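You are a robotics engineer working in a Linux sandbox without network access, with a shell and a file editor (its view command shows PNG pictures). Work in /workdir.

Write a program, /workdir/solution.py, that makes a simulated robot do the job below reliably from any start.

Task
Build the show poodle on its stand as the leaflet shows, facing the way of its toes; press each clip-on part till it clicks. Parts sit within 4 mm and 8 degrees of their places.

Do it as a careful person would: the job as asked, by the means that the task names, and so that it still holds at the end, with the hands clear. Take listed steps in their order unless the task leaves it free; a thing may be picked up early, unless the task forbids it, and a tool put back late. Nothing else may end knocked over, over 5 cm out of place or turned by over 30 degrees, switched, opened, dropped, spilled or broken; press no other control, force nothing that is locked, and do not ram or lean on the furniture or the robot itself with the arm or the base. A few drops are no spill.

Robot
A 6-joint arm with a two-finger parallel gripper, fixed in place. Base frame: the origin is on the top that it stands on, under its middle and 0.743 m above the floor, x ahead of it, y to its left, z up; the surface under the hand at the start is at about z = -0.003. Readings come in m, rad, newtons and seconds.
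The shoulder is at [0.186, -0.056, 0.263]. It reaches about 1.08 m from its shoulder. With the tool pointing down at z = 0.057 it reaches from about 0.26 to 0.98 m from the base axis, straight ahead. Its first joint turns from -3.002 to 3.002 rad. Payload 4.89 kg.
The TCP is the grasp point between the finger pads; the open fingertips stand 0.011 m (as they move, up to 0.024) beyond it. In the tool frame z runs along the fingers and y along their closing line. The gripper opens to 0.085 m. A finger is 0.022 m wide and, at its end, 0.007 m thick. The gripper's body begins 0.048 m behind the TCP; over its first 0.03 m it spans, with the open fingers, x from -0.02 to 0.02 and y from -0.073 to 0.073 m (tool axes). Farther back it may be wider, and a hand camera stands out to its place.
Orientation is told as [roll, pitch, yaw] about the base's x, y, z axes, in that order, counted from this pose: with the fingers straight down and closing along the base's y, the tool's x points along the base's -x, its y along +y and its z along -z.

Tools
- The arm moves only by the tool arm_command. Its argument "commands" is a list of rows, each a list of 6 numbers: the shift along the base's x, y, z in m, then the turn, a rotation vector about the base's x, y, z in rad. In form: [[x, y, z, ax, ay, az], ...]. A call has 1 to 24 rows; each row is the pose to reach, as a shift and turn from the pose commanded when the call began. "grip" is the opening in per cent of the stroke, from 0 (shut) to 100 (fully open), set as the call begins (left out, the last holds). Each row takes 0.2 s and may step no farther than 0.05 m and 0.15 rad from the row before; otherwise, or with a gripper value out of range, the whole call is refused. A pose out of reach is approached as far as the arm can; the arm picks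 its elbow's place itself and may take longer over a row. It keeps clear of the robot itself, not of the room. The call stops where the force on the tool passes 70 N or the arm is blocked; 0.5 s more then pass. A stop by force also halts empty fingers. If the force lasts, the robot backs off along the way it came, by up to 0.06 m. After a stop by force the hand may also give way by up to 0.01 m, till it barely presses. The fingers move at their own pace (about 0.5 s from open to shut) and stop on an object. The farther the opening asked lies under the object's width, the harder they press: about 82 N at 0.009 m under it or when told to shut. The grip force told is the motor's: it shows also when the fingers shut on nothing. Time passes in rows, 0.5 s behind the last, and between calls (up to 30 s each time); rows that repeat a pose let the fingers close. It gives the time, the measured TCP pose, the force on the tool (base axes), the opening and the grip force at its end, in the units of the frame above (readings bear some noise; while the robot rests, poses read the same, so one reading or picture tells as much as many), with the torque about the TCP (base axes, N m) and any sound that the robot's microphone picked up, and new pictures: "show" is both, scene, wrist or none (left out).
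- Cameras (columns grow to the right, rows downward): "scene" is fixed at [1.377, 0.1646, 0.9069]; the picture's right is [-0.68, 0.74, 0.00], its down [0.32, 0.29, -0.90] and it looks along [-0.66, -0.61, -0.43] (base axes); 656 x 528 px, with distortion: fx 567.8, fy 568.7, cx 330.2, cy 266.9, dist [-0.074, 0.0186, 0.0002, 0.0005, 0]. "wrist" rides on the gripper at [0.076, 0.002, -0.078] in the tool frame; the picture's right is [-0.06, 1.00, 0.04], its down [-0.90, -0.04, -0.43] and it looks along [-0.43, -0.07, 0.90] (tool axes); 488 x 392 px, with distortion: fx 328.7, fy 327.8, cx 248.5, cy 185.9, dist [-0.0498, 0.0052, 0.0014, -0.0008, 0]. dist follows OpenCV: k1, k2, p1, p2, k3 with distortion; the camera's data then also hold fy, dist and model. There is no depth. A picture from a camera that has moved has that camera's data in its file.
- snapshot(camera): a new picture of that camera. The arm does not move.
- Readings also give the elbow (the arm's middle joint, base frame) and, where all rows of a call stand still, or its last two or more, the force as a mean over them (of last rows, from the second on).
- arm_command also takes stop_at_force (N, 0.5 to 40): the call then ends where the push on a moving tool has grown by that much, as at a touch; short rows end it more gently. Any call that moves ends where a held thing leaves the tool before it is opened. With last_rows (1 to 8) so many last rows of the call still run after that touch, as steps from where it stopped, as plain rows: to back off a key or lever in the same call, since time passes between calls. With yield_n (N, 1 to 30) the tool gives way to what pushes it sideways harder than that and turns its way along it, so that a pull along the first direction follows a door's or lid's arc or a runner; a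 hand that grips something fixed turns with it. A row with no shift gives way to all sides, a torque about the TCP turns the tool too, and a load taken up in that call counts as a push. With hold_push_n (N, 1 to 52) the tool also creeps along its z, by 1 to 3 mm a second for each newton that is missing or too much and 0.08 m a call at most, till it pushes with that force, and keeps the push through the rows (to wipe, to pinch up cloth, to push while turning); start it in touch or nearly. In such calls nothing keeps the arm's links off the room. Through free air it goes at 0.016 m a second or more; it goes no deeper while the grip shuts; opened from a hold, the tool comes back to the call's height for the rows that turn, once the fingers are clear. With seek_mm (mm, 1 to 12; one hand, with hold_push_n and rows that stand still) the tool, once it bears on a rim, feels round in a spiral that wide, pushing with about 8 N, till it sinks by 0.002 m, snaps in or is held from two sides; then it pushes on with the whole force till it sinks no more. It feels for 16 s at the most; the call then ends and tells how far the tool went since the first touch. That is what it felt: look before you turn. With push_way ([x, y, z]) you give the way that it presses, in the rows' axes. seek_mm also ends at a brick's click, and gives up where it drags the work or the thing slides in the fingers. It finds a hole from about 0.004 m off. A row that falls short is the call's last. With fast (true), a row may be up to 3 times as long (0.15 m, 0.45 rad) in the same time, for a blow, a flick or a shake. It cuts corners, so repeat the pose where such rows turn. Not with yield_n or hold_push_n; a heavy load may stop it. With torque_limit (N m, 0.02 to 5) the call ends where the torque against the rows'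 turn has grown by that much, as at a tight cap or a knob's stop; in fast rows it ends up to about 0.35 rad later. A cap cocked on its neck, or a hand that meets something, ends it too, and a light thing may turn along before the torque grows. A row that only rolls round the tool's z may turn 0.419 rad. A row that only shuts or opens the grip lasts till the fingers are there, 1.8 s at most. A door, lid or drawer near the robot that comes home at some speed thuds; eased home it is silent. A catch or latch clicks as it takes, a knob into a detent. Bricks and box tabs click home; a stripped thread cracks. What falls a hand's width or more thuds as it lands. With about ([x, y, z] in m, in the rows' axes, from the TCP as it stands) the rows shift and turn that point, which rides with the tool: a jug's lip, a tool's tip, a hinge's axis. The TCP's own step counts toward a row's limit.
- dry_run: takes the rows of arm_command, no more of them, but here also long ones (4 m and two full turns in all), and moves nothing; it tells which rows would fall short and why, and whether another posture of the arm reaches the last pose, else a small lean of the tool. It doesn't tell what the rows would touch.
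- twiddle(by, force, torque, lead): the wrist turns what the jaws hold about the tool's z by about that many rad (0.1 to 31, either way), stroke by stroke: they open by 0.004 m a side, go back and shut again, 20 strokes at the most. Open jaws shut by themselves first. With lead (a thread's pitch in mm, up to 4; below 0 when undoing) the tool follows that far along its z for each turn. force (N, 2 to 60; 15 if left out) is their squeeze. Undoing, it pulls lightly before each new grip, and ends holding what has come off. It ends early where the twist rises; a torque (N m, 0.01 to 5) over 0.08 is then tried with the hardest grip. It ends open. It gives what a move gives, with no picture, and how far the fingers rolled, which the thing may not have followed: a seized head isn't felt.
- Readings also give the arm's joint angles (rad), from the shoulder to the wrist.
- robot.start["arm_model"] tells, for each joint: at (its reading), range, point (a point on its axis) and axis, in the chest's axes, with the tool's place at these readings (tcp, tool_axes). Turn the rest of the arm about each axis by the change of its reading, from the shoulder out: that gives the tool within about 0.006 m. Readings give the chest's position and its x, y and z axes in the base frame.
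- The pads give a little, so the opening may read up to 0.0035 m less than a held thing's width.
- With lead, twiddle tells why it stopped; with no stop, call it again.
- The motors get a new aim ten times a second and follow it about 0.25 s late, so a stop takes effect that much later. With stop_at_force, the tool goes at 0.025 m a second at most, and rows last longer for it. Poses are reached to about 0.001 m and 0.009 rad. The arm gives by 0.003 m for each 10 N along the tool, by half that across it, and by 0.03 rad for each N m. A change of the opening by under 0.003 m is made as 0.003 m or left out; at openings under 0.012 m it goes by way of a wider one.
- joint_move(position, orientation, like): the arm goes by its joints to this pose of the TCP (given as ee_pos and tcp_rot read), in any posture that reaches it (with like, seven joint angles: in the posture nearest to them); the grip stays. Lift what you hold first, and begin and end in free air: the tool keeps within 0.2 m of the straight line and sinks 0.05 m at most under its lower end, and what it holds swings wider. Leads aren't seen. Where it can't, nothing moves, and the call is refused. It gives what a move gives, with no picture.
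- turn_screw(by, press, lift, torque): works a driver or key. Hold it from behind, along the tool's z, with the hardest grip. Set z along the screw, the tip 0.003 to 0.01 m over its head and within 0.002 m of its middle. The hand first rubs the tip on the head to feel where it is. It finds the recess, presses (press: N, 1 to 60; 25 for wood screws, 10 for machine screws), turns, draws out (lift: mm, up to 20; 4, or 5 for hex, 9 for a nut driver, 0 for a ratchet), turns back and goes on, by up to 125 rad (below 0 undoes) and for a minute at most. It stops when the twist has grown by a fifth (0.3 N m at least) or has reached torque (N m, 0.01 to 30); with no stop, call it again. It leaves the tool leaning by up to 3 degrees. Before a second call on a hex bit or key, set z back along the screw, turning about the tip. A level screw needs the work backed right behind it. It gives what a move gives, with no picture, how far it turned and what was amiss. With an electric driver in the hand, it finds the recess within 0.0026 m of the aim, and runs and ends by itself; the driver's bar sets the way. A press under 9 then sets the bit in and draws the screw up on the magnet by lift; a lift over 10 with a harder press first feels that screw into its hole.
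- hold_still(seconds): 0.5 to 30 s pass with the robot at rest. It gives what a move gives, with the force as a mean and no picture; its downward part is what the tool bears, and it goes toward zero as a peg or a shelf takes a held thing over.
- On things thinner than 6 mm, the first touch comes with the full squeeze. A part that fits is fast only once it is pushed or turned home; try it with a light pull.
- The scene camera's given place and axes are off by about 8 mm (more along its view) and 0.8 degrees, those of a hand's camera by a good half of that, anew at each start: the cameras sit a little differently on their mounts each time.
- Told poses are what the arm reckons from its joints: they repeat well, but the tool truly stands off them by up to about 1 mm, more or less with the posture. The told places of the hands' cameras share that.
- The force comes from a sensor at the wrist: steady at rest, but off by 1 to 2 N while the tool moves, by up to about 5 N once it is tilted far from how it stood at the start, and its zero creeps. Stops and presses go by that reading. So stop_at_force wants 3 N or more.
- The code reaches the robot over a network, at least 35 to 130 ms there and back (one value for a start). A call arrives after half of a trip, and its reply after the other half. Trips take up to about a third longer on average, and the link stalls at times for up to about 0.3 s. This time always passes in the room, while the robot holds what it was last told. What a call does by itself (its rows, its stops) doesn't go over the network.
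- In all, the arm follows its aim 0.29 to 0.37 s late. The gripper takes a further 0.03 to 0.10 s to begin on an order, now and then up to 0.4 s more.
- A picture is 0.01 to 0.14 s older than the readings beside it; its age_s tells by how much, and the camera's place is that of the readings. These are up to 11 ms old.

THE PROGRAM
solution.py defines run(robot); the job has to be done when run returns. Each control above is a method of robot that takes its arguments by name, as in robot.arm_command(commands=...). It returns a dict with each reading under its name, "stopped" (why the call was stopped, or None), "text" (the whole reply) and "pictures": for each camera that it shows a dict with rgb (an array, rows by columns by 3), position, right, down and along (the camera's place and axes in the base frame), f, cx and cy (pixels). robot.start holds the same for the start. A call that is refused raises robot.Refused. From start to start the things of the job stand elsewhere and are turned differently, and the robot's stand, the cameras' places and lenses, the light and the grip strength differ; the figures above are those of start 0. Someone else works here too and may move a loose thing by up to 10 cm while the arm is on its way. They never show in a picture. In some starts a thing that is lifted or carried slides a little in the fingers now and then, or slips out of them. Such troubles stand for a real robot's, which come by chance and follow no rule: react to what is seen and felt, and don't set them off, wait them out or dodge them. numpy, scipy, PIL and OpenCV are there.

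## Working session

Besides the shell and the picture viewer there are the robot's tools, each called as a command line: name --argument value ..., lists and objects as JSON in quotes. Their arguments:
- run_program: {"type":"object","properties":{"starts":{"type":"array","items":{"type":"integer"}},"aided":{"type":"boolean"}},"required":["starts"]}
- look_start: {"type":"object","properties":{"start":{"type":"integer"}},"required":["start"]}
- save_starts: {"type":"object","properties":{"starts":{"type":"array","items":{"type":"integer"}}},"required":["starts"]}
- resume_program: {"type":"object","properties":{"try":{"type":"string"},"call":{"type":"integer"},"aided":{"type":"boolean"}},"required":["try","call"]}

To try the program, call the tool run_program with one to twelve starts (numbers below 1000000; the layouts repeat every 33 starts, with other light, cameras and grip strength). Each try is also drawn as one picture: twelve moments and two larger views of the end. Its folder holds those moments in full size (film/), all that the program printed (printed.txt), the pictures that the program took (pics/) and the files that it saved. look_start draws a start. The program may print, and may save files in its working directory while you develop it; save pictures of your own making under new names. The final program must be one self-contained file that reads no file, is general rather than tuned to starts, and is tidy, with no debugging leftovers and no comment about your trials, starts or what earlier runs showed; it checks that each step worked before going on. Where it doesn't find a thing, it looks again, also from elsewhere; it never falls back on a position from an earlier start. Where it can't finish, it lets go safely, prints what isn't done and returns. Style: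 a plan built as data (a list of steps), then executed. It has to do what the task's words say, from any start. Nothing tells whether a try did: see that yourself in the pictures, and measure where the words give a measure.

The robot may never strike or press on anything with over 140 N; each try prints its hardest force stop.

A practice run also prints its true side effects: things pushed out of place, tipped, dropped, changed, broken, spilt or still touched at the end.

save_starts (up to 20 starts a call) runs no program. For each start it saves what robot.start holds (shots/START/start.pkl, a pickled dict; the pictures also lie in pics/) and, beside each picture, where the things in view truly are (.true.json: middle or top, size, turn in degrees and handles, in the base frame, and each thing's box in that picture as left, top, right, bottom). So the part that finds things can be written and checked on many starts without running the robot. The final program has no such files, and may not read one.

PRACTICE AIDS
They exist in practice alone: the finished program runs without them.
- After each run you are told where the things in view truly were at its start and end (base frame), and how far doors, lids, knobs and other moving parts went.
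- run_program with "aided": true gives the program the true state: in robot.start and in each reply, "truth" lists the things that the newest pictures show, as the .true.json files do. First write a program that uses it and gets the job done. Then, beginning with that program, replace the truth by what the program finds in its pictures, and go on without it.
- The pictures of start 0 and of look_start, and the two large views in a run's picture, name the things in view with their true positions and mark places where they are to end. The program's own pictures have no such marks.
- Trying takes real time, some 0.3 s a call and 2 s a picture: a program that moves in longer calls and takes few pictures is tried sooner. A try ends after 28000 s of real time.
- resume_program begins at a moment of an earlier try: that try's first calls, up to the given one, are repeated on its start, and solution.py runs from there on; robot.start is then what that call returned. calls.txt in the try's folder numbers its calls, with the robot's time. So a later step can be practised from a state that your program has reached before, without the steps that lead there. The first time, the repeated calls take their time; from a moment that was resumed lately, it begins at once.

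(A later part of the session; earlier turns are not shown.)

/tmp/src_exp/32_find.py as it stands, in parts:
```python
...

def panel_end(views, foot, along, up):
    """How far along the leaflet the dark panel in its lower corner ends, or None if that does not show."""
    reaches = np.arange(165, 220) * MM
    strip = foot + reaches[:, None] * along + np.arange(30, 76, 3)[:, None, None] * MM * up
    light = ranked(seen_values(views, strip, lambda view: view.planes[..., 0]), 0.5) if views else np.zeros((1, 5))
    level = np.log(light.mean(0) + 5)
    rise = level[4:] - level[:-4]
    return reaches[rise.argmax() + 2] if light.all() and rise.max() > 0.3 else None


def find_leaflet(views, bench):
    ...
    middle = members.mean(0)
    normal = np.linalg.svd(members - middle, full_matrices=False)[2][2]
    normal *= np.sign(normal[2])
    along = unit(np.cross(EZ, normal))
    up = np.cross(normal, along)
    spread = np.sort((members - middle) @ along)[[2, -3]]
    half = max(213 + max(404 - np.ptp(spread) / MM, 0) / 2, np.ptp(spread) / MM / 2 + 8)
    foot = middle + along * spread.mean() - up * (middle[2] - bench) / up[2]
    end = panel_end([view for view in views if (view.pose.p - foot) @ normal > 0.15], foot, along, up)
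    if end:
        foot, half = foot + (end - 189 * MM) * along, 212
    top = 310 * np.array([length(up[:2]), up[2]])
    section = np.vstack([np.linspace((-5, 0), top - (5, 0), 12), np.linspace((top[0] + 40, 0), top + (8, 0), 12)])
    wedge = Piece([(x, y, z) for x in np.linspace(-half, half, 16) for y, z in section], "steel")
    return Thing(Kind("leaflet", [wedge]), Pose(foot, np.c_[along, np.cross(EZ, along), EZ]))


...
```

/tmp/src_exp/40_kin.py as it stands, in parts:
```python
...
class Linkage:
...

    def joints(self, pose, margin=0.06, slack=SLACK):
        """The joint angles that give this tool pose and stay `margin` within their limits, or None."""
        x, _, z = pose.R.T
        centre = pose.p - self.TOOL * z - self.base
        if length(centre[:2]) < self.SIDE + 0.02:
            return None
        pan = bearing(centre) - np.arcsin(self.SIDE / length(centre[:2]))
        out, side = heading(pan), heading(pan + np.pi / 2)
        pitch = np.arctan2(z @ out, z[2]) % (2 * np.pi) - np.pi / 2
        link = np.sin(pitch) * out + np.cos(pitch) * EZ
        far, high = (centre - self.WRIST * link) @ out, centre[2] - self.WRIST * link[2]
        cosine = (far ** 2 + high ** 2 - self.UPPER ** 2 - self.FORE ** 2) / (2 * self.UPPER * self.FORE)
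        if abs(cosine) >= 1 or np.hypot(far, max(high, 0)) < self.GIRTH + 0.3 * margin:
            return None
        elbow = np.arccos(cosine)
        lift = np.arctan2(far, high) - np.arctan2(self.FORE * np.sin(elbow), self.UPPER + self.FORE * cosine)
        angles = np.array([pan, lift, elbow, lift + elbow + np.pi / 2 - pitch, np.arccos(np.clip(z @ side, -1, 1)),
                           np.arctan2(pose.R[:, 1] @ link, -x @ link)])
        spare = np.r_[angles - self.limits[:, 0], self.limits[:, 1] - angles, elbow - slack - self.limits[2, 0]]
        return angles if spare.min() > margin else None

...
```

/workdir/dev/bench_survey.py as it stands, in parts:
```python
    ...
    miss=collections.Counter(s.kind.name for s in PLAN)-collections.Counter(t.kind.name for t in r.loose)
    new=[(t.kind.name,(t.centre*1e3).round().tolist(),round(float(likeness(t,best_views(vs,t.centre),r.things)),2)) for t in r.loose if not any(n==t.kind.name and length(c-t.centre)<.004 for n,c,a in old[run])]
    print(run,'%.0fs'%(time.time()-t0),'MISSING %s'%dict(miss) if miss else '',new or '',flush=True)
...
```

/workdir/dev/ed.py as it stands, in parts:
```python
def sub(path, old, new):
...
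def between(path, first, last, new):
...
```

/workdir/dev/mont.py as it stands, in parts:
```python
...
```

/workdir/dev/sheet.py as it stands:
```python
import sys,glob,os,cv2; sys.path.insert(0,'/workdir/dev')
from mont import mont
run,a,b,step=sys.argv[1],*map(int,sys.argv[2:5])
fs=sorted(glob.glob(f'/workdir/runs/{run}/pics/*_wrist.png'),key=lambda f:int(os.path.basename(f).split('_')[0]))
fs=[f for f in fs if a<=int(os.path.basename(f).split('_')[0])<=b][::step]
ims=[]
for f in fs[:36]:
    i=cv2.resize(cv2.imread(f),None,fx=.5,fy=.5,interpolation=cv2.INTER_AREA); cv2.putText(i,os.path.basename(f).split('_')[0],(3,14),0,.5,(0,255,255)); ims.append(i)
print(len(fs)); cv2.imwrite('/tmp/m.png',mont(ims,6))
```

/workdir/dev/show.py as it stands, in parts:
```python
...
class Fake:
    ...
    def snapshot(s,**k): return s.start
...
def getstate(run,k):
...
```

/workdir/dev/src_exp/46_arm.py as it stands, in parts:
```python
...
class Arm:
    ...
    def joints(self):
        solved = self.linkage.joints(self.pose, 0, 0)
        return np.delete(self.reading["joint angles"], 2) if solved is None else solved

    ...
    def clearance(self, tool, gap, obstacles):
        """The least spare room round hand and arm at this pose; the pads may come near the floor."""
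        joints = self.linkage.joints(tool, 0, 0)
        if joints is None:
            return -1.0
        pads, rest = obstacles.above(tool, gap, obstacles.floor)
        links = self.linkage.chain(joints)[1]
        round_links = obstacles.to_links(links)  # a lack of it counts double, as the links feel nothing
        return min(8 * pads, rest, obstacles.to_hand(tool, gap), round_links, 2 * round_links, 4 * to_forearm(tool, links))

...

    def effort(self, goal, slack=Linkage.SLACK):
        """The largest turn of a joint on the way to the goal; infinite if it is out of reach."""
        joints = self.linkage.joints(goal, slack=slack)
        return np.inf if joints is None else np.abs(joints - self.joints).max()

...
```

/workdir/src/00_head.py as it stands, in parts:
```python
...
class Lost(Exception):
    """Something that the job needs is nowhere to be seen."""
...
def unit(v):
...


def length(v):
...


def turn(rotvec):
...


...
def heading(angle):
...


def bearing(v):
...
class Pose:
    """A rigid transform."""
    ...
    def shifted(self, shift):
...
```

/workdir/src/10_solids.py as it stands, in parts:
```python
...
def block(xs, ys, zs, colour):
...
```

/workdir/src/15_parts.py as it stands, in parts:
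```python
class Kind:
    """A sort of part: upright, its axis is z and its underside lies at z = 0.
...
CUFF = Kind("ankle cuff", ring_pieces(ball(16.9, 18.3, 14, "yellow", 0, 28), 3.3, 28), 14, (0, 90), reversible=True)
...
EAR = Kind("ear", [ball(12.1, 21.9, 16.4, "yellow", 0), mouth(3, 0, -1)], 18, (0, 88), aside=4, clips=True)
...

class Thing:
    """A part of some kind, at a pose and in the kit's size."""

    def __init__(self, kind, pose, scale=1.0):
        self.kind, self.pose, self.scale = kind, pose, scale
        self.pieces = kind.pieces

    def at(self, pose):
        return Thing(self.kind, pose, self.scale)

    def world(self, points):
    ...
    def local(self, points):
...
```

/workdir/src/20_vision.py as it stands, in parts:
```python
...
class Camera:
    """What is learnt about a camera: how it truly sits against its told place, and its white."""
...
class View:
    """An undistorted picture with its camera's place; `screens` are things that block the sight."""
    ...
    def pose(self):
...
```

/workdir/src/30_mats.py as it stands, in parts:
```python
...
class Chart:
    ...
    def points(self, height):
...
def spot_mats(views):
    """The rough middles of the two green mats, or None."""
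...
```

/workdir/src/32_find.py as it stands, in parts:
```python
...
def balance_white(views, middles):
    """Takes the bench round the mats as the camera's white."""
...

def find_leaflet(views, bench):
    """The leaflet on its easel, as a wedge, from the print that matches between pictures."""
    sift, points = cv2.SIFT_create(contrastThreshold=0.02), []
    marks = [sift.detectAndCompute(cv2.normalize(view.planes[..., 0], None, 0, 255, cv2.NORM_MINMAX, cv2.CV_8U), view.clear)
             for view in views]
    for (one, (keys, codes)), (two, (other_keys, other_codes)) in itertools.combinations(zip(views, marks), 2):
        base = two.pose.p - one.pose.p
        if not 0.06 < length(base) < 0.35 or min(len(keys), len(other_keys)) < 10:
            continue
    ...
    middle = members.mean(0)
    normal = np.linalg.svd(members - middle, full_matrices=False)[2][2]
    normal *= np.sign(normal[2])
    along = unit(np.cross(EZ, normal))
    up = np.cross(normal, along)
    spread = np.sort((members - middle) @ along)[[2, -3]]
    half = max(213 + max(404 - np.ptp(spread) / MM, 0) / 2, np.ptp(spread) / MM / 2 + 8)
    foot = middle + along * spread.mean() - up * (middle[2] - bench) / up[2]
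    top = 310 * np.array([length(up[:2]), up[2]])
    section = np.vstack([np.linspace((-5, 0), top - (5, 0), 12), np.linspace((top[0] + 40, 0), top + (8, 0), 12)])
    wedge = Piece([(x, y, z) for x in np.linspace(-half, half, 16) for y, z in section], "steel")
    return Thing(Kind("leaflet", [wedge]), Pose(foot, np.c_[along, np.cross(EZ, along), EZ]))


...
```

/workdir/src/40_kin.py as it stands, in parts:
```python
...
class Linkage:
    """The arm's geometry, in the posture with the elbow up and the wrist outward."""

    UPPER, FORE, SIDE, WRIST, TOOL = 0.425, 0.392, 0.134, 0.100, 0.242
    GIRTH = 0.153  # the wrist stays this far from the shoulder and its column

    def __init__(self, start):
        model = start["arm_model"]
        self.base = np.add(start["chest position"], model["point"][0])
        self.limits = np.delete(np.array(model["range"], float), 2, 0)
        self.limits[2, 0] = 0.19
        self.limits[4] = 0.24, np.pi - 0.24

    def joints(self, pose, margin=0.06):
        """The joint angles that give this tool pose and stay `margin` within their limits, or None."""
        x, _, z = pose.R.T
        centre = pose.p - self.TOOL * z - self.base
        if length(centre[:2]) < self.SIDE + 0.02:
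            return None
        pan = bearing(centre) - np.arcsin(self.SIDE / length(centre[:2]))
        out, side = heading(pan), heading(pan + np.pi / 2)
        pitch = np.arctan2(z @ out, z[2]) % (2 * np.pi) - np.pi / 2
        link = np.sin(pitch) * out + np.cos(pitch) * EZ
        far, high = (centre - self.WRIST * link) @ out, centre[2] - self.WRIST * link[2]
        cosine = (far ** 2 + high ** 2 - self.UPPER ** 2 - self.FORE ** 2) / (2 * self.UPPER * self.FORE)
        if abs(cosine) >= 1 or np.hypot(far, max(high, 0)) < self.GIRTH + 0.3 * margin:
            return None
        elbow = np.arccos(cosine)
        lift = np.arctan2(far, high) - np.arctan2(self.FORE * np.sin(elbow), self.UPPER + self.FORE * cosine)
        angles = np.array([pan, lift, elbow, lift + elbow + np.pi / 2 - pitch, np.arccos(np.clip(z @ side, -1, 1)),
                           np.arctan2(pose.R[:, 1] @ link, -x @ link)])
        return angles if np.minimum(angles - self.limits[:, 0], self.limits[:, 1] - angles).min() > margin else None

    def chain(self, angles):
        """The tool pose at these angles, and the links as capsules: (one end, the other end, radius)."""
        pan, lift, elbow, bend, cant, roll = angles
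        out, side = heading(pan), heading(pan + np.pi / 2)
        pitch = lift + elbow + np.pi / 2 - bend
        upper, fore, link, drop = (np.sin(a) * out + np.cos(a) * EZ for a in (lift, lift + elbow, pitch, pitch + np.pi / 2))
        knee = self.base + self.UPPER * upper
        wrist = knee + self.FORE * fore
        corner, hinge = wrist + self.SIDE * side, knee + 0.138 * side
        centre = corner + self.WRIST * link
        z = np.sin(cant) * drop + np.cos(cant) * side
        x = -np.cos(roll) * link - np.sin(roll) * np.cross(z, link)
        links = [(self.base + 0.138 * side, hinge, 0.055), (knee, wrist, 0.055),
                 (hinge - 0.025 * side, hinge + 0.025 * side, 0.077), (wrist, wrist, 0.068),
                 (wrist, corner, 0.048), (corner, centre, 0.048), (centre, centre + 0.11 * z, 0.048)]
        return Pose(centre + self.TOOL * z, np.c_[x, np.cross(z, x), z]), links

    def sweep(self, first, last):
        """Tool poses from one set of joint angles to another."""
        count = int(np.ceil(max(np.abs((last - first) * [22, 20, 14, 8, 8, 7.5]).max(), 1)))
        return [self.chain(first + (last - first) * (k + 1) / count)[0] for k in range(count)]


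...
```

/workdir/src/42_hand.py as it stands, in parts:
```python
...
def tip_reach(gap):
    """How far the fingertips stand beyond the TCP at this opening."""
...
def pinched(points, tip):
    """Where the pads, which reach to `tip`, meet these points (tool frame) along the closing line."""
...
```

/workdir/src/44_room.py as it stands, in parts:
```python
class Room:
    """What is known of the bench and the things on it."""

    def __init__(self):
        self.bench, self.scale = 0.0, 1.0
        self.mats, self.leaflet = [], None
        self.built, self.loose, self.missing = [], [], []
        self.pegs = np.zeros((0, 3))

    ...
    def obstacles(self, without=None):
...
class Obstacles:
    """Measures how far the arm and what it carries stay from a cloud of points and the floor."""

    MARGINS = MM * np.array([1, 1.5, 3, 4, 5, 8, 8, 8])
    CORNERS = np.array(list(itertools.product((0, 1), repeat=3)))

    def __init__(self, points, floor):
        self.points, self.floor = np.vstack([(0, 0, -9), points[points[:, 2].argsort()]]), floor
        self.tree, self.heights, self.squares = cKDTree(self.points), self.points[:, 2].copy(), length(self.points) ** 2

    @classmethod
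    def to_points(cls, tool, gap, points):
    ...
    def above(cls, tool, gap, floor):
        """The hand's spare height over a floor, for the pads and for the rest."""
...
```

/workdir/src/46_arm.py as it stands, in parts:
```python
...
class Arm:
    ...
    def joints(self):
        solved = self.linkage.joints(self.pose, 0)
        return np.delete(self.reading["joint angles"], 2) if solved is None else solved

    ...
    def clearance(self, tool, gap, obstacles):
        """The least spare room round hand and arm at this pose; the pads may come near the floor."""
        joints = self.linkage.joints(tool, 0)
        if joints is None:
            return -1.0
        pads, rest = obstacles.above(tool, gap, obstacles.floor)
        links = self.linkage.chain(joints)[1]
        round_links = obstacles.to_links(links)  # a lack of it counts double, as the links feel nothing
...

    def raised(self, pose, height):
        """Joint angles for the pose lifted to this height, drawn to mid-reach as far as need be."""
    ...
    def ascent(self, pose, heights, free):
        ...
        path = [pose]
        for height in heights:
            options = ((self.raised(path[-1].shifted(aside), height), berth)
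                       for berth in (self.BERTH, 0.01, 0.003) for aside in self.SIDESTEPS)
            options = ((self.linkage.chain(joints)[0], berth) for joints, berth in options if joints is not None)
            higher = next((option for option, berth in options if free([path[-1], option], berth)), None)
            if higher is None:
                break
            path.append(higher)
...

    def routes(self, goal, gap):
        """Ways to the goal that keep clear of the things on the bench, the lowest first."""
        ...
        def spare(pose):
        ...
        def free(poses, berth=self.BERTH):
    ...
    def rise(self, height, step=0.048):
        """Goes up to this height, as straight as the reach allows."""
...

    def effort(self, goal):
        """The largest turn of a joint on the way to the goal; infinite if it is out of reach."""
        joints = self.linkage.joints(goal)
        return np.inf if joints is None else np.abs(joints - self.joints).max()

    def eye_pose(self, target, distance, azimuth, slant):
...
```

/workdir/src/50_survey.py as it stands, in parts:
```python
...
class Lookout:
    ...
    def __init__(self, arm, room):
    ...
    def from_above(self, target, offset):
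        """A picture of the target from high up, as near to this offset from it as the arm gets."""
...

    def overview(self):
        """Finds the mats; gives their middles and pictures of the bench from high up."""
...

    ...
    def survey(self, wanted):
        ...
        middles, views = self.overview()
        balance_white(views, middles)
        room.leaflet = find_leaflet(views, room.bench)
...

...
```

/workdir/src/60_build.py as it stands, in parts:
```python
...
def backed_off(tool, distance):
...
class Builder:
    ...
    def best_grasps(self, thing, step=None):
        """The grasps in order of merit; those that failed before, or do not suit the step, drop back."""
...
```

```bash
cd /workdir && python3 - <<'E'
exec(open('/workdir/dev/ed.py').read())
sub('src/40_kin.py','''    def sweep(self''','''    @staticmethod
    def to_mast(angles):
        """How far the first joint may yet turn to the right before the elbow comes to the robot's mast."""
        return angles[0] - np.interp(angles[1], (0.15, 0.3, 0.45, 0.6, 0.85), (-1.98, -1.88, -1.9, -1.95, -2.12))

    def sweep(self''')
sub('src/46_arm.py','''            options = ((self.linkage.chain(joints)[0], berth) for joints, berth in options if joints is not None)
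            higher = next((option for option, berth in options if free([path[-1], option], berth)), None)
''','''            options = sorted((option for option in options if option[0] is not None),
                             key=lambda option: max(-self.linkage.to_mast(option[0]), 0))
            options = ((self.linkage.chain(joints)[0], berth) for joints, berth in options)
            higher = next((option for option, berth in options if free([path[-1], option], berth)), None)
''')
sub('src/46_arm.py','''            options = ((self.raised(path[-1].shifted(aside), height), berth)
                       for berth in (self.BERTH, 0.01, 0.003) for aside in self.SIDESTEPS)
            options = sorted((option for option in options if option[0] is not None),
                             key=lambda option: max(-self.linkage.to_mast(option[0]), 0))
''','''            steps = [self.raised(path[-1].shifted(aside), height) for aside in self.SIDESTEPS]
            options = [(joints, berth) for berth in (self.BERTH, 0.01, 0.003) for joints in steps if joints is not None]
            options.sort(key=lambda option: max(-self.linkage.to_mast(option[0]), 0))
''')
sub('src/46_arm.py','''        """The largest turn of a joint on the way to the goal; infinite if it is out of reach."""
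        joints = self.linkage.joints(goal)
        return np.inf if joints is None else np.abs(joints - self.joints).max()
''','''        """The largest turn of a joint on the way to the goal; far more by the mast, and infinite out of reach."""
        joints = self.linkage.joints(goal)
        return np.inf if joints is None else np.abs(joints - self.joints).max() + 200 * max(0.1 - self.linkage.to_mast(joints), 0)
''')
E
dev/build.sh
```

```text
(no output)
```

run_program --starts '[3017,3023,3025,3020]' --aided true

```text
start 3017: the program ran to its end; ended at 2162 s after 1224 calls; force stops 0; side effects: none; picture: runs/051_start3017/film.png
truly, at the start (base frame, m): poodle stand middle [0.462, -0.512, 0.035], turned -2.0 degrees; ankle cuff middle [0.545, -0.834, 0.016], turned -33.0 degrees; ankle cuff middle [0.472, -0.848, 0.016], turned -179.0 degrees; ankle cuff middle [0.406, -0.849, 0.016], turned -180.0 degrees; ankle cuff middle [0.326, -0.845, 0.016], turned -42.0 degrees; poodle body middle [0.481, -0.701, 0.064], turned 12.0 degrees; poodle neck middle [0.411, -0.256, 0.023], turned 4.0 degrees; mane ring middle [0.619, -0.248, 0.013], turned -59.0 degrees; model collar middle [0.618, -0.315, 0.007], turned -167.0 degrees; foreleg middle [0.292, -0.808, 0.032], turned 130.0 degrees; foreleg middle [0.284, -0.908, 0.003], turned -12.0 degrees; hind leg middle [0.247, -0.903, 0.007], turned 143.0 degrees; hind leg middle [0.265, -0.841, 0.007], turned 128.0 degrees; poodle head middle [0.501, -0.307, 0.028], turned 128.0 degrees; poodle ear middle [0.328, -0.211, 0.005], turned 54.0 degrees; poodle ear middle [0.424, -0.297, 0.021], turned -157.0 degrees
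truly, at the end (base frame, m): poodle stand middle [0.462, -0.512, 0.035], turned -2.0 degrees; ankle cuff middle [0.519, -0.533, 0.041], turned -74.0 degrees; ankle cuff middle [0.521, -0.495, 0.041], turned 177.0 degrees; ankle cuff middle [0.404, -0.53, 0.041], turned -115.0 degrees; ankle cuff middle [0.405, -0.492, 0.041], turned 55.0 degrees; poodle body middle [0.464, -0.512, 0.183], turned -3.0 degrees; poodle neck middle [0.523, -0.515, 0.204], turned 47.0 degrees; mane ring middle [0.522, -0.515, 0.194], turned -89.0 degrees; model collar middle [0.524, -0.514, 0.211], turned 147.0 degrees; foreleg middle [0.521, -0.495, 0.095], turned 140.0 degrees; foreleg middle [0.519, -0.533, 0.095], turned 2.0 degrees; hind leg middle [0.403, -0.529, 0.095], turned 12.0 degrees; hind leg middle [0.405, -0.491, 0.095], turned -119.0 degrees; poodle head middle [0.54, -0.516, 0.254], turned -4.0 degrees; poodle ear middle [0.521, -0.553, 0.25], turned 4.0 degrees; poodle ear middle [0.526, -0.477, 0.25], turned -117.0 degrees
The poodle is built, and every clip-on part has clicked.

start 3023: the program ran to its end; ended at 2161 s after 1425 calls; force stops 0; side effects: none; picture: runs/051_start3023/film.png
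truly, at the start (base frame, m): poodle stand middle [0.253, -0.53, 0.039], turned 80.0 degrees; ankle cuff middle [0.199, -0.824, 0.02], turned 73.0 degrees; ankle cuff middle [0.247, -0.954, 0.012], turned 33.0 degrees; ankle cuff middle [0.291, -0.375, 0.02], turned -68.0 degrees; ankle cuff middle [0.292, -0.691, 0.02], turned -14.0 degrees; poodle body middle [0.367, -0.814, 0.065], turned 107.0 degrees; poodle neck middle [0.305, -0.268, 0.028], turned 66.0 degrees; mane ring middle [0.292, -0.21, 0.017], turned -62.0 degrees; model collar middle [0.271, -0.309, 0.012], turned 157.0 degrees; foreleg middle [0.157, -0.676, 0.016], turned 169.0 degrees; foreleg middle [-0.018, -0.824, 0.008], turned -107.0 degrees; hind leg middle [0.123, -0.869, 0.02], turned 143.0 degrees; hind leg middle [0.182, -0.752, 0.02], turned -136.0 degrees; poodle head middle [0.388, -0.276, 0.032], turned -52.0 degrees; poodle ear middle [0.061, -0.269, 0.01], turned 139.0 degrees; poodle ear middle [0.409, -0.198, 0.018], turned -117.0 degrees
truly, at the end (base frame, m): poodle stand middle [0.253, -0.529, 0.039], turned 79.0 degrees; ankle cuff middle [0.246, -0.469, 0.045], turned 42.0 degrees; ankle cuff middle [0.282, -0.476, 0.045], turned -68.0 degrees; ankle cuff middle [0.225, -0.58, 0.045], turned -126.0 degrees; ankle cuff middle [0.261, -0.587, 0.045], turned 52.0 degrees; poodle body middle [0.254, -0.526, 0.183], turned 79.0 degrees; poodle neck middle [0.264, -0.469, 0.204], turned 66.0 degrees; mane ring middle [0.264, -0.47, 0.193], turned -99.0 degrees; model collar middle [0.264, -0.468, 0.21], turned 119.0 degrees; foreleg middle [0.282, -0.477, 0.098], turned 65.0 degrees; foreleg middle [0.246, -0.47, 0.098], turned 57.0 degrees; hind leg middle [0.261, -0.587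, 0.098], turned -176.0 degrees; hind leg middle [0.225, -0.58, 0.098], turned 33.0 degrees; poodle head middle [0.267, -0.453, 0.252], turned 79.0 degrees; poodle ear middle [0.061, -0.269, 0.01], turned 139.0 degrees; poodle ear middle [0.406, -0.197, 0.018], turned 171.0 degrees
Not done: ear: there is no way to take it; still to be fitted: ear, ear, topknot, tail, pompom

start 3025: the program ran to its end; ended at 62 s after 43 calls; force stops 0; side effects: none; picture: runs/051_start3025/film.png
truly, at the start (base frame, m): poodle stand middle [0.439, -0.431, 0.028], turned 110.0 degrees; ankle cuff middle [0.464, -0.85, 0.003], turned 15.0 degrees; ankle cuff middle [0.587, -0.562, 0.013], turned 32.0 degrees; ankle cuff middle [0.483, -0.671, 0.011], turned -15.0 degrees; ankle cuff middle [0.503, -0.604, 0.011], turned 40.0 degrees; poodle body middle [0.623, -0.666, 0.048], turned -176.0 degrees; poodle neck middle [0.556, -0.17, 0.017], turned -12.0 degrees; mane ring middle [0.488, -0.06, 0.008], turned -158.0 degrees; model collar middle [0.501, -0.145, 0.003], turned -64.0 degrees; foreleg middle [0.318, -0.819, -0.001], turned -63.0 degrees; foreleg middle [0.407, -0.621, 0.007], turned 61.0 degrees; hind leg middle [0.455, -0.787, 0.032], turned 116.0 degrees; hind leg middle [0.32, -0.766, 0.003], turned -79.0 degrees; poodle head middle [0.441, -0.182, 0.021], turned 148.0 degrees; poodle ear middle [0.368, -0.305, 0.001], turned -8.0 degrees; poodle ear middle [0.332, -0.231, 0.009], turned 60.0 degrees
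truly, at the end (base frame, m): poodle stand middle [0.439, -0.431, 0.028], turned 110.0 degrees; ankle cuff middle [0.464, -0.85, 0.003], turned 15.0 degrees; ankle cuff middle [0.587, -0.562, 0.013], turned 32.0 degrees; ankle cuff middle [0.483, -0.671, 0.011], turned -15.0 degrees; ankle cuff middle [0.503, -0.604, 0.011], turned 40.0 degrees; poodle body middle [0.623, -0.666, 0.048], turned -176.0 degrees; poodle neck middle [0.556, -0.17, 0.017], turned -12.0 degrees; mane ring middle [0.488, -0.06, 0.008], turned -158.0 degrees; model collar middle [0.501, -0.145, 0.003], turned -64.0 degrees; foreleg middle [0.318, -0.819, -0.001], turned -63.0 degrees; foreleg middle [0.407, -0.621, 0.007], turned 61.0 degrees; hind leg middle [0.455, -0.787, 0.032], turned 116.0 degrees; hind leg middle [0.32, -0.766, 0.003], turned -79.0 degrees; poodle head middle [0.441, -0.182, 0.021], turned 148.0 degrees; poodle ear middle [0.368, -0.305, 0.001], turned -8.0 degrees; poodle ear middle [0.332, -0.231, 0.009], turned 60.0 degrees
Not done: the leaflet was not found; still to be fitted: ankle cuff, ankle cuff, ankle cuff, ankle cuff, hind leg, hind leg, foreleg, foreleg, body, neck, mane ring, collar, head, ear, ear, topknot, tail, pompom

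start 3020: the program ran to its end; ended at 2022 s after 1227 calls; force stops 0; side effects: none; picture: runs/051_start3020/film.png
truly, at the start (base frame, m): poodle stand middle [0.347, -0.54, 0.034], turned 23.0 degrees; ankle cuff middle [0.255, -0.885, 0.017], turned 27.0 degrees; ankle cuff middle [0.223, -0.826, 0.017], turned 94.0 degrees; ankle cuff middle [0.302, -0.773, 0.017], turned -5.0 degrees; ankle cuff middle [0.317, -0.73, 0.017], turned -115.0 degrees; poodle body middle [0.374, -0.918, 0.055], turned -86.0 degrees; poodle neck middle [0.315, -0.24, 0.023], turned 25.0 degrees; mane ring middle [0.586, -0.245, 0.006], turned -64.0 degrees; model collar middle [0.349, -0.157, 0.008], turned 0.0 degrees; foreleg middle [0.185, -0.852, 0.039], turned -50.0 degrees; foreleg middle [0.115, -0.746, 0.005], turned -44.0 degrees; hind leg middle [0.174, -0.889, 0.039], turned 118.0 degrees; hind leg middle [0.075, -0.825, 0.009], turned -58.0 degrees; poodle head middle [0.401, -0.254, 0.028], turned -117.0 degrees; poodle ear middle [0.274, -0.384, 0.007], turned 179.0 degrees; poodle ear middle [0.333, -0.194, 0.021], turned 172.0 degrees
truly, at the end (base frame, m): poodle stand middle [0.347, -0.541, 0.034], turned 23.0 degrees; ankle cuff middle [0.402, -0.536, 0.04], turned 11.0 degrees; ankle cuff middle [0.389, -0.504, 0.04], turned 162.0 degrees; ankle cuff middle [0.305, -0.577, 0.04], turned -45.0 degrees; ankle cuff middle [0.291, -0.545, 0.04], turned -77.0 degrees; poodle body middle [0.349, -0.54, 0.169], turned 23.0 degrees; poodle neck middle [0.399, -0.519, 0.188], turned -26.0 degrees; mane ring middle [0.399, -0.52, 0.179], turned -178.0 degrees; model collar middle [0.399, -0.518, 0.194], turned -71.0 degrees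; foreleg middle [0.389, -0.504, 0.089], turned -59.0 degrees; foreleg middle [0.403, -0.536, 0.089], turned 95.0 degrees; hind leg middle [0.292, -0.545, 0.089], turned 58.0 degrees; hind leg middle [0.305, -0.577, 0.089], turned -18.0 degrees; poodle head middle [0.413, -0.513, 0.233], turned 24.0 degrees; poodle ear middle [0.413, -0.551, 0.23], turned -7.0 degrees; poodle ear middle [0.385, -0.488, 0.23], turned -79.0 degrees
The poodle is built, and every clip-on part has clicked.
```

```bash
cd /workdir; cut -c1-170 runs/051_start3025/trace.txt | head -60; python3 dev/sheet.py 051_start3025 2 100 1; cp /tmp/m.png /tmp/m1.png; python3 dev/sheet.py 046_start3025 2 45 1; python3 -c "
import cv2,numpy as np; cv2.imwrite('/tmp/m.png',np.vstack([cv2.imread('/tmp/m1.png'),cv2.imread('/tmp/m.png')]))"
```

```text
  #1 pic __init__
  #2 t2 6 [  0.   -0.  146.3]  -> [ 102.1 -463.3  399.8] F [0.1, -0.2, -0.1] gap 85.3/0 
  #4 t6 16 [185.7 213.6 -39.8]  -> [ 288.  -249.4  359.6] F [0.1, 0.1, 0.4] gap 85.3/0 
  #5 pic from_above
  #7 t11 18 [152.  -38.4   0.4]  -> [ 440.7 -288.   360.6] F [-0.2, 0.3, 0.2] gap 85.3/0 
  #8 pic from_above
  #10 t16 21 [-64.8 139.2   0.1]  -> [ 375.7 -148.6  360.3] F [0.7, -0.4, -0.2] gap 85.3/0 
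  #11 t17 4 [-6.3 13.2 -0.7]  -> [ 369.3 -135.5  360. ] F [0.0, -0.7, 0.0] gap 85.3/0 
  #12 pic from_above
  #14 t22 17 [127.2  21.7  -0. ]  -> [ 496.3 -113.4  360. ] F [-0.5, 0.1, 0.5] gap 85.3/0 
  #15 pic from_above
  #17 t27 21 [-10.7  26.1   7.4]  -> [485.3 -87.6 367.1] F [-0.2, 0.0, 0.2] gap 85.3/0 
  #18 t31 16 [-9.5 19.5  1.1]  -> [476.  -68.2 368.3] F [-0.4, 0.0, -0.5] gap 85.3/0 
  #19 pic from_above
  #21 t34 9 [114.4   8.9   7.5]  -> [590.7 -59.5 375.3] F [-0.1, 0.0, -0.2] gap 85.3/0 
  #22 pic from_above
  #24 t36 7 [58.5 97.8 -6.9]  -> [648.8  38.7 368.8] F [-0.1, 0.1, 0.3] gap 85.3/0 
  #25 pic from_above
  #27 t40 14 [  90.2 -152.4    1.2]  -> [ 739.5 -114.1  370.1] F [0.3, 0.0, -0.4] gap 85.3/0 
  #28 pic from_above
  #30 t43 11 [-87.3 144.1 -10.1]  -> [651.4  30.  359.8] F [-0.3, 0.0, 0.0] gap 85.3/0 
  #31 pic from_above
  #33 t48 18 [132.5  69.5   0.2]  -> [784.2  99.8 360.4] F [-0.1, 0.1, -1.2] gap 85.3/0 
  #34 pic from_above
  #36 t51 12 [-21.2 211.4  11.7]  -> [763.4 310.9 372. ] F [-0.2, -0.3, 0.5] gap 85.3/0 
  #37 pic from_above
  #38 pic look
  #39 pic look
  #41 t60 21 [-221.3 -524.8  -12.1]  -> [ 541.6 -213.6  359.7] F [-0.1, -0.5, 0.0] gap 85.3/0 
  #42 pic look
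 TROUBLE the leaflet was not found
  #43 t62 4 [ 0.   0.  80.3]  -> [ 541.7 -213.6  440.5] F [0.4, 0.1, 0.5] gap 85.3/0 
END call 43 t 62 cpu 5
14
11
```

View /tmp/m.png

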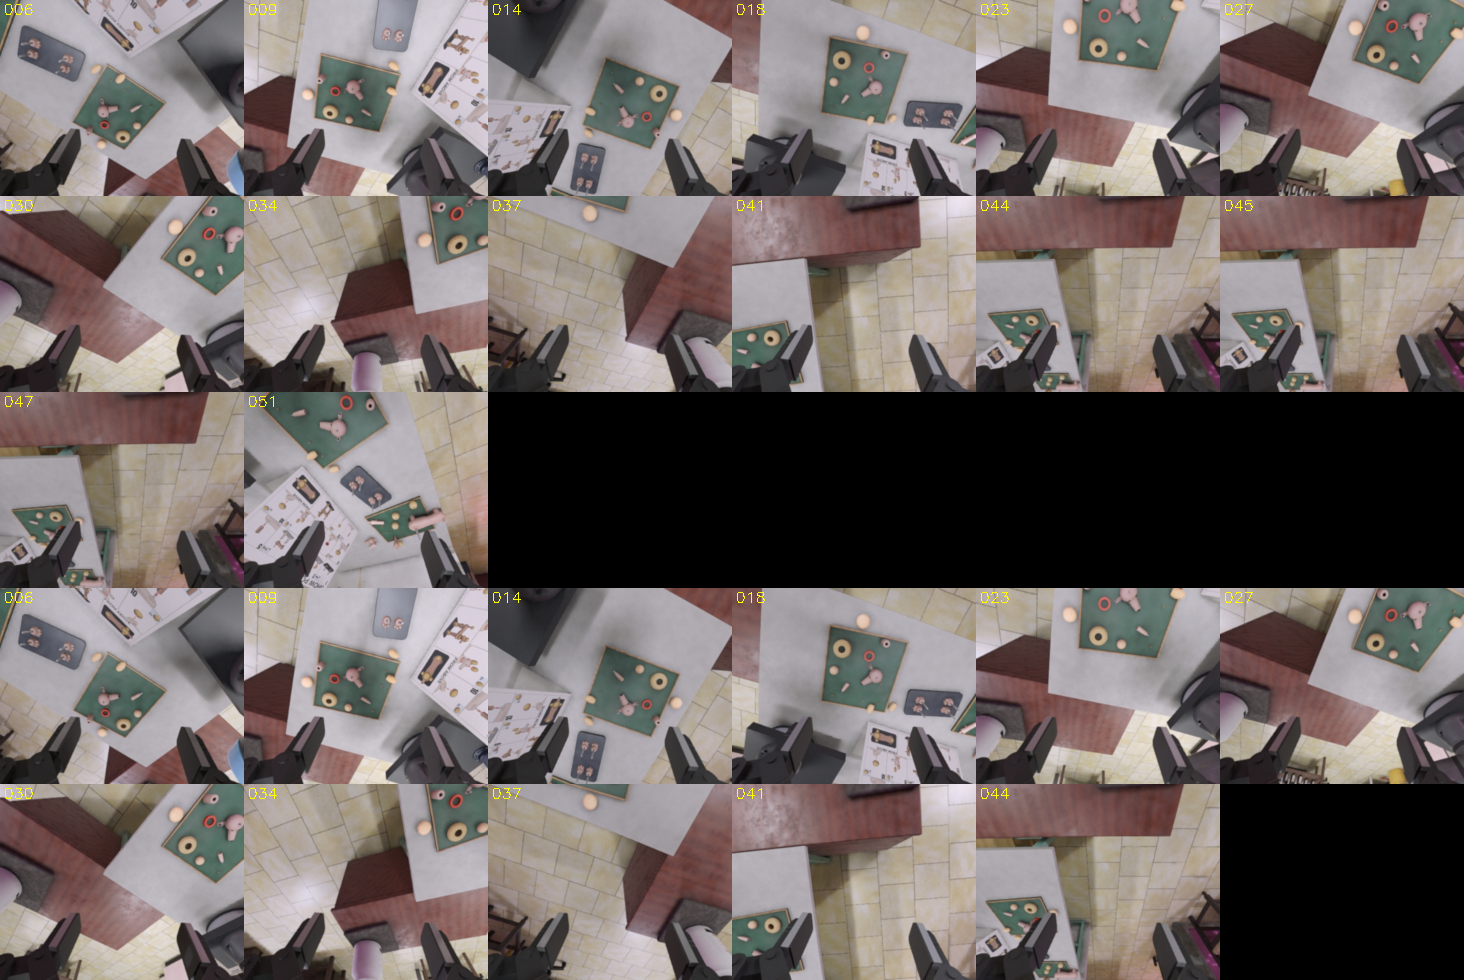

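```bash
cd /workdir && tail -5 src/30_mats.py && python3 - <<'E'
exec(open('/workdir/dev/ed.py').read())
between('src/50_survey.py',"    def overview(self):","        balance_white(",'''    def overviews(self):
        """Looks for the mats and tours them; gives their middles and the pictures each time a tour bears them out."""
        arm, scene = self.arm, Camera()
        views = [View(arm.robot.start["pictures"]["scene"], scene)]
        arm.rise(self.HEIGHT + 0.04)
        ahead = bearing(arm.pose.p)
        for swivel in (0, 0.6, -0.6, 1.2, -1.2, 0.3, -0.3):
            guessed = spot_mats(views)
            if guessed:
                views = self.tour(guessed, swivel / 4)
                middles = spot_mats(views)
                if middles and all(length(np.subtract(guessed, middle)).min() < 0.09 for middle in middles):
                    yield middles, views
            else:
                views += self.from_above(0.7 * heading(ahead + swivel), -0.3 * heading(ahead + swivel))
                views.append(View(arm.robot.snapshot(camera="scene")["pictures"]["scene"], scene))

    def tour(self, middles, swivel):
        near, far = middles
        middle, along = (near + far) / 2, unit(far - near)
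        front = np.cross(EZ, along) * np.sign(np.cross(EZ, along) @ middle)
        leaflet = middle - 0.22 * front
        stations = [(near, -0.2, 0.05), (near, -0.02, 0.22), (near, 0, -0.08), (near, 0.2, 0.03),
                    (leaflet - 0.06 * along, -0.06, 0.28), (leaflet, 0, 0.34), (leaflet + 0.06 * along, 0.06, 0.28),
                    (far, -0.2, 0.22), (far, -0.22, -0.02), (far, 0.03, -0.05), (far, 0.14, -0.28)]
        return [view for target, a, b in stations for view in self.from_above(target, turn(swivel * EZ) @ (a * along + b * front))]

    def survey(self, wanted):
        """Takes stock of the bench, and looks again where that does not work out."""
        reason = "the mats with the parts were not found"
        for middles, views in self.overviews():
            try:
                return self.take_stock(wanted, middles, views)
            except Trouble as trouble:
                reason = trouble
                self.room.forget()
                self.arm.camera.correction = Pose()
        raise Lost(reason)

    def take_stock(self, wanted, middles, views):
        """Finds leaflet, stand, mats and the wanted parts, and calibrates the hand camera on them."""
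        room = self.room
''')
sub('src/44_room.py','''    def __init__(self):
        self.bench''','''    def __init__(self):
        self.forget()

    def forget(self):
        self.bench''')
E
cat > /tmp/g.py <<'E'
__name__='x'; exec(open('/workdir/dev/show.py').read())
def plan(b,c,r=.3,extra=(),k=1500):
    im=np.full((int(2*r*k),)*2+(3,),255,np.uint8); f=lambda p:(int((p[0]-c[0]+r)*k),int((c[1]+r-p[1])*k))
    P=b.room.obstacles().points
    for p in P[1:]: cv2.circle(im,f(p),1,(int(min(p[2]*800,255)),100,int(255-min(p[2]*800,255))),-1)
    for pts,col in extra:
        for p in pts: cv2.circle(im,f(p),2,col,-1)
    cv2.rectangle(im,f((-.12,-.215)),f((.15,.215)),(0,0,0)); cv2.circle(im,f((.06,0)),int(.075*k),(0,0,0))
    return im
if len(sys.argv)>1:
  ims=[]
  for run in ('051_start3023','037_start1010','031_start20'):
    b=getstate(run,'end' if run>'032' else 13); e=min((t for t in b.room.loose if t.kind is EAR),key=lambda t:length(t.centre)); print(run,e.centre*1e3,e.axis,b.room.leaflet.local(e.centre)*1e3,b.room.leaflet.kind.points.max(0)*1e3,b.room.leaflet.pose.p*1e3)
    ims.append(plan(b,e.centre,k=800))
  cv2.imwrite('/tmp/m.png',np.hstack(ims))
E
python3 /tmp/g.py 1; grep -n "measure ear" runs/051_start3023/trace.txt | head -3;  grep -B8 -m1 "measure ear" runs/051_start3023/trace.txt | grep pic; cat runs/031_start20/printed.txt
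```

```text
    if not pairs:
        return None
    return sorted((points[cell] for cell in max(pairs, key=lambda pair: score[pair[0]] * score[pair[1]])), key=length)


051_start3023 [  60.32 -268.99   10.31] [ 0.77 -0.63  0.12] [263.11 115.26  12.11] [219.75 195.3  268.29] [ 113.43 -551.29   -1.8 ]
037_start1010 [  59.95 -269.01    9.05] [ 0.76 -0.64  0.11] [265.19 115.03  12.03] [218.72 195.14 268.39] [ 113.36 -553.1    -2.98]
031_start20 [  60.63 -268.49    9.73] [ 0.75 -0.64  0.15] [264.76 115.28  12.4 ] [220.37 195.19 268.36] [ 113.38 -552.39   -2.67]
1083: measure ear [  60.3 -269.    10.2] moved [ 0.   0.1 -0.8] tilt 83 err [-0.7  0.   0.2] truetilt 85 like 1.00 views 2
1150: measure ear [  61.  -268.9   11.1] moved [0.7 0.1 0.9] tilt 82 err [-0.   0.1  1.1] truetilt 85 like 1.00 views 2
1225: measure ear [  60.3 -268.9   10.1] moved [-0.6 -0.  -1. ] tilt 83 err [-0.7  0.1  0.1] truetilt 85 like 1.00 views 2
  #911 pic look
  #914 pic look
Not done: ear: there is no way to take it; still to be fitted: ear, ear, topknot, tail, pompom
```

View /tmp/m.png

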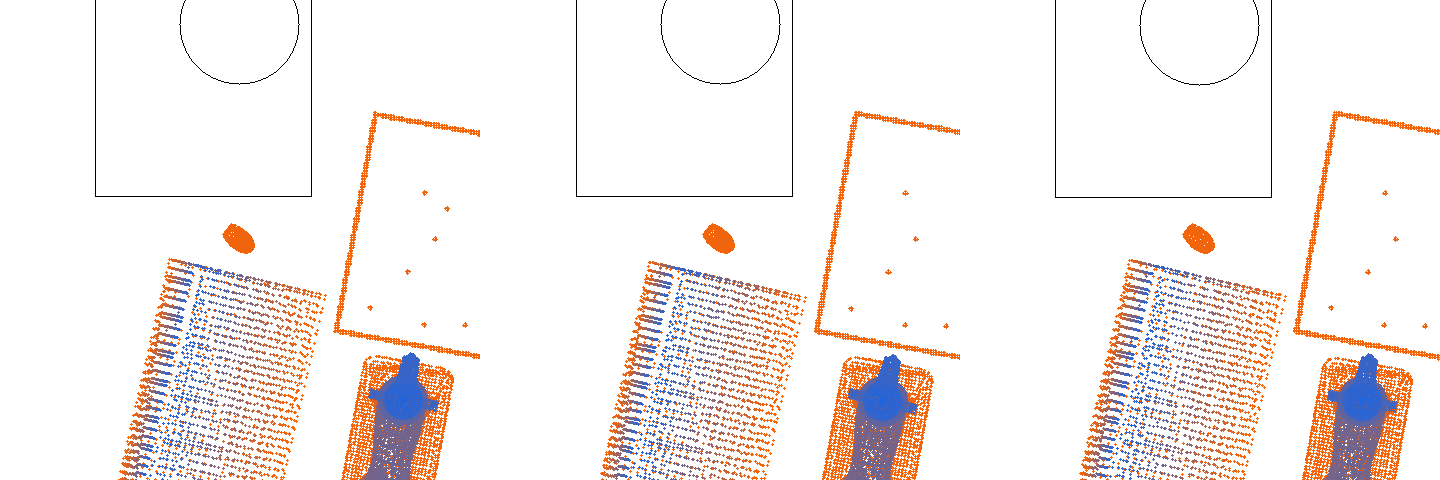

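```bash
cd /workdir && python3 - <<'E'
exec(open('/workdir/dev/ed.py').read())
e=open('/tmp/src_exp/32_find.py').read()
sub('src/32_find.py','def find_leaflet(',e[e.index('def panel_end'):e.index('def find_leaflet(')]+'def find_leaflet(')
sub('src/32_find.py','    top = 310 *','''    end = panel_end([view for view in views if (view.pose.p - foot) @ normal > 0.15], foot, along, up)
    if end:
        foot, half = foot + (end - 189 * MM) * along, 212
    top = 310 *''')
E
cp /tmp/src_exp/42_hand.py src/42_hand.py; sed -i 's/\[1, 1.5, 3, 4, 5, 8, 8, 8\]/[1, 1.5, 3, 4, 5, 7, 7, 8]/' src/44_room.py; sed -i 's/(centre, centre + 0.11 \* z, 0.048)/(centre, centre + 0.11 * z, 0.041)/' src/40_kin.py
export OMP_NUM_THREADS=1 OPENBLAS_NUM_THREADS=1
sed -i 's/for n,c,a in old\[run\])/for n,c,a in old.get(run,[]))/' dev/bench_survey.py
(python3 dev/bench_survey.py 0 3023 1010 | cut -c1-80 & python3 dev/bench_survey.py 1 3023 1010 | cut -c1-80; wait)
cat > /tmp/h.py <<'E'
__name__='x'; exec(open('/workdir/dev/show.py').read())
from scipy.optimize import differential_evolution
b=getstate('051_start3023','end'); b.room.leaflet=getstate('051_start3023','replay').room.leaflet; arm=b.arm
e=min((t for t in b.room.loose if t.kind is EAR),key=lambda t:length(t.centre)); print(b.room.leaflet.local(e.centre)*1e3, b.room.bench)
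ob=b.room.obstacles(e)
plate=Thing(Kind('plate',[block((-120,150),(-215,215),(67,100),'steel')]),Pose()).cloud
cl=e.cloud; point=e.world(e.kind.grip*EZ)
def tool_of(x):
    R=turn([x[0],x[1],0])@turn(x[2]*EZ)@TOOL_DOWN
    p=point+x[3]*R[:,0]; lo,hi=pinched((cl-p)@R,x[4]); w=hi-lo
    return Pose(p+R[:,2]*(x[4]-tip_reach(w)),R),2*max(hi,-lo)+.006,w
def parts(x):
    t,g,w=tool_of(x); ts=[t,backed_off(t,.03)]
    return min(arm.clearance(u,g,ob) for u in ts),min(ob.to_points(u,g,plate) for u in ts),8*(ob.above(t,w,ob.floor)[0]-.001)
for allow in (0,.006,.012):
  for lo in (-np.pi,0):
    t0=time.time()
    r=differential_evolution(lambda x:-min(np.add(parts(x),(0,allow,0))),[(-1,1),(-1,1),(lo,lo+np.pi),(-.007,.007),(.002,.009)],maxiter=40,popsize=12,seed=1,polish=False)
    t,g,w=tool_of(r.x); print(allow,r.x,np.array(parts(r.x))*1e3,'w %.1f'%(w*1e3),'line.axis %.2f'%(t.R[:,1]@e.axis),'%.0fs'%(time.time()-t0),arm.linkage.joints(t,0))
E
python3 /tmp/h.py
```

```text
051_start3023 75s  [('ankle cuff', [199.0, -824.0, 21.0], 1.0), ('ankle cuff', [
037_start1010 76s  
[262.   115.22  12.11] -0.0020490076011752192
0 [ 0.06  0.36 -1.16  0.01  0.  ] [-3.29 -3.34 13.75] w 28.0 line.axis 0.37 8s [-1.74  0.43  2.76  3.19  1.93 -0.58]
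0 [ 0.01  0.48  2.12 -0.    0.  ] [-6.54 -6.4  -6.21] w 26.0 line.axis -0.21 9s [-1.63  0.51  2.75  3.29  2.05  2.53]
0.006 [ 0.04  0.38 -1.18  0.01  0.  ] [-1.39 -5.48  3.38] w 28.2 line.axis 0.38 9s [-1.72  0.45  2.77  3.24  1.95 -0.54]
0.006 [ 0.01  0.53  2.19 -0.01  0.  ] [ -4.97 -10.9   -4.42] w 25.2 line.axis -0.12 10s [-1.59  0.54  2.75  3.28  2.1   2.5 ]
0.012 [ 0.03  0.39 -1.18  0.01  0.  ] [-0.67 -6.23  1.19] w 28.2 line.axis 0.37 9s [-1.71  0.47  2.77  3.26  1.96 -0.54]
0.012 [ 0.01  0.52  2.25 -0.01  0.  ] [ -6.46 -11.45  -4.47] w 25.1 line.axis -0.08 10s [-1.6   0.53  2.74  3.27  2.09  2.44]
```

```bash
cd /workdir && python3 - <<'E'
exec(open('/workdir/dev/ed.py').read())
sub('src/40_kin.py',"    GIRTH = 0.153  # the wrist stays this far from the shoulder and its column\n","    GIRTH = 0.153  # the wrist stays this far from the shoulder and its column\n    SLACK = 0.155  # the elbow stays this much farther from straight, unless the fingers need the reach\n")
sub('src/40_kin.py',"        self.limits[2, 0] = 0.19\n","")
sub('src/40_kin.py',"def joints(self, pose, margin=0.06):","def joints(self, pose, margin=0.06, slack=SLACK):")
sub('src/40_kin.py',"        return angles if np.minimum(angles - self.limits[:, 0], self.limits[:, 1] - angles).min() > margin else None","""        spare = np.r_[angles - self.limits[:, 0], self.limits[:, 1] - angles, elbow - slack - self.limits[2, 0]]
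        return angles if spare.min() > margin else None""")
sub('src/46_arm.py',"self.linkage.joints(self.pose, 0)","self.linkage.joints(self.pose, 0, 0)")
sub('src/46_arm.py',"self.linkage.joints(tool, 0)","self.linkage.joints(tool, 0, 0)")
sub('src/46_arm.py',"def effort(self, goal):","def effort(self, goal, slack=Linkage.SLACK):")
sub('src/46_arm.py',"self.linkage.joints(goal)","self.linkage.joints(goal, slack=slack)")
sub('src/15_parts.py',"\n\nclass Thing:",'''BASE_PLATE = Kind("the robot's base plate", [block((-120, 150), (-215, 215), (67, 100), "steel")])


class Thing:''')
E
diff /tmp/src_038/60_build.py src/60_build.py && cp /tmp/src_exp/60_build.py src/60_build.py
cat > /tmp/h.py <<'E'
__name__='x'; exec(open('/workdir/dev/show.py').read()); sys.argv=sys.argv[:1]; exec(open('/tmp/g.py').read())
_o=Room.obstacles
def ob(self,without=None):
    o=_o(self,without); return Obstacles(np.vstack([o.points[1:],BASE_PLATE.cloud]),o.floor)
Room.obstacles=ob
def show(b,t):
    t0=time.time(); gs=list(itertools.islice(b.best_grasps(t),60)); ok=[g for g in gs[:5] if next(b.arm.routes(g.ready,g.opening),None)]
    print('  ',len(gs),len(ok),[(round(g.merit,1),g.stages,g.tool.R[:,2].round(2).tolist()) for g in gs[:2]],'%.0fs'%(time.time()-t0))
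b=getstate('051_start3023','end'); L=b.room.leaflet=getstate('051_start3023','replay').room.leaflet; P=L.pose
e=min((t for t in b.room.loose if t.kind is EAR),key=lambda t:length(t.centre))
for s in (0,.015,.025,.035):
    L.pose=P.shifted(-s*P.R[:,0]); print(s); show(b,e)
b=getstate('039_start3010','end'); L=b.room.leaflet; P=L.pose
e=max((t for t in b.room.loose if t.kind is CUFF),key=lambda t:length(t.centre)); print(e.centre,L.local(b.arm.linkage.base))
cv2.imwrite('/tmp/m.png',plan(b,(.4,-.5),.6,k=600))
for a in (.1,.15,.2,.25,.3):
    pv=P((-.1,.1,0)); L.pose=Pose(pv,turn(a*EZ))@Pose(-pv)@P; print(a,(L.pose((.19,0,0))-P((.19,0,0)))@P.R*1e3,(L.pose.p-P.p)@P.R*1e3); show(b,e)
E
python3 /tmp/h.py | sed 's/np.float64//g'
```

```text
0
   0 0 [] 27s
0.015
   5 5 [((-38.7), 2, [-0.25, 0.13, -0.96]), ((-38.7), 2, [-0.25, 0.13, -0.96])] 6s
0.025
   25 5 [((-18.3), 2, [-0.25, 0.13, -0.96]), ((-20.1), 2, [-0.25, 0.13, -0.96])] 6s
0.035
   60 5 [((-13.3), 1, [-0.49, 0.09, -0.87]), ((-14.0), 2, [-0.35, 0.17, -0.92])] 5s
[ 0.63 -0.92  0.01] [0.48 0.21 0.27]
0.1 [ 8.53 29.45  0.  ] [ 9.48 10.48  0.  ]
   0 0 [] 1s
0.15 [11.69 44.46  0.  ] [13.82 16.07  0.  ]
   0 0 [] 1s
0.2 [14.09 59.61  0.  ] [17.87 21.86  0.  ]
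   0 0 [] 1s
0.25 [15.72 74.86  0.  ] [21.63 27.85  0.  ]
   0 0 [] 1s
0.3 [16.6  90.17  0.  ] [25.09 34.02  0.  ]
   0 0 [] 1s
```

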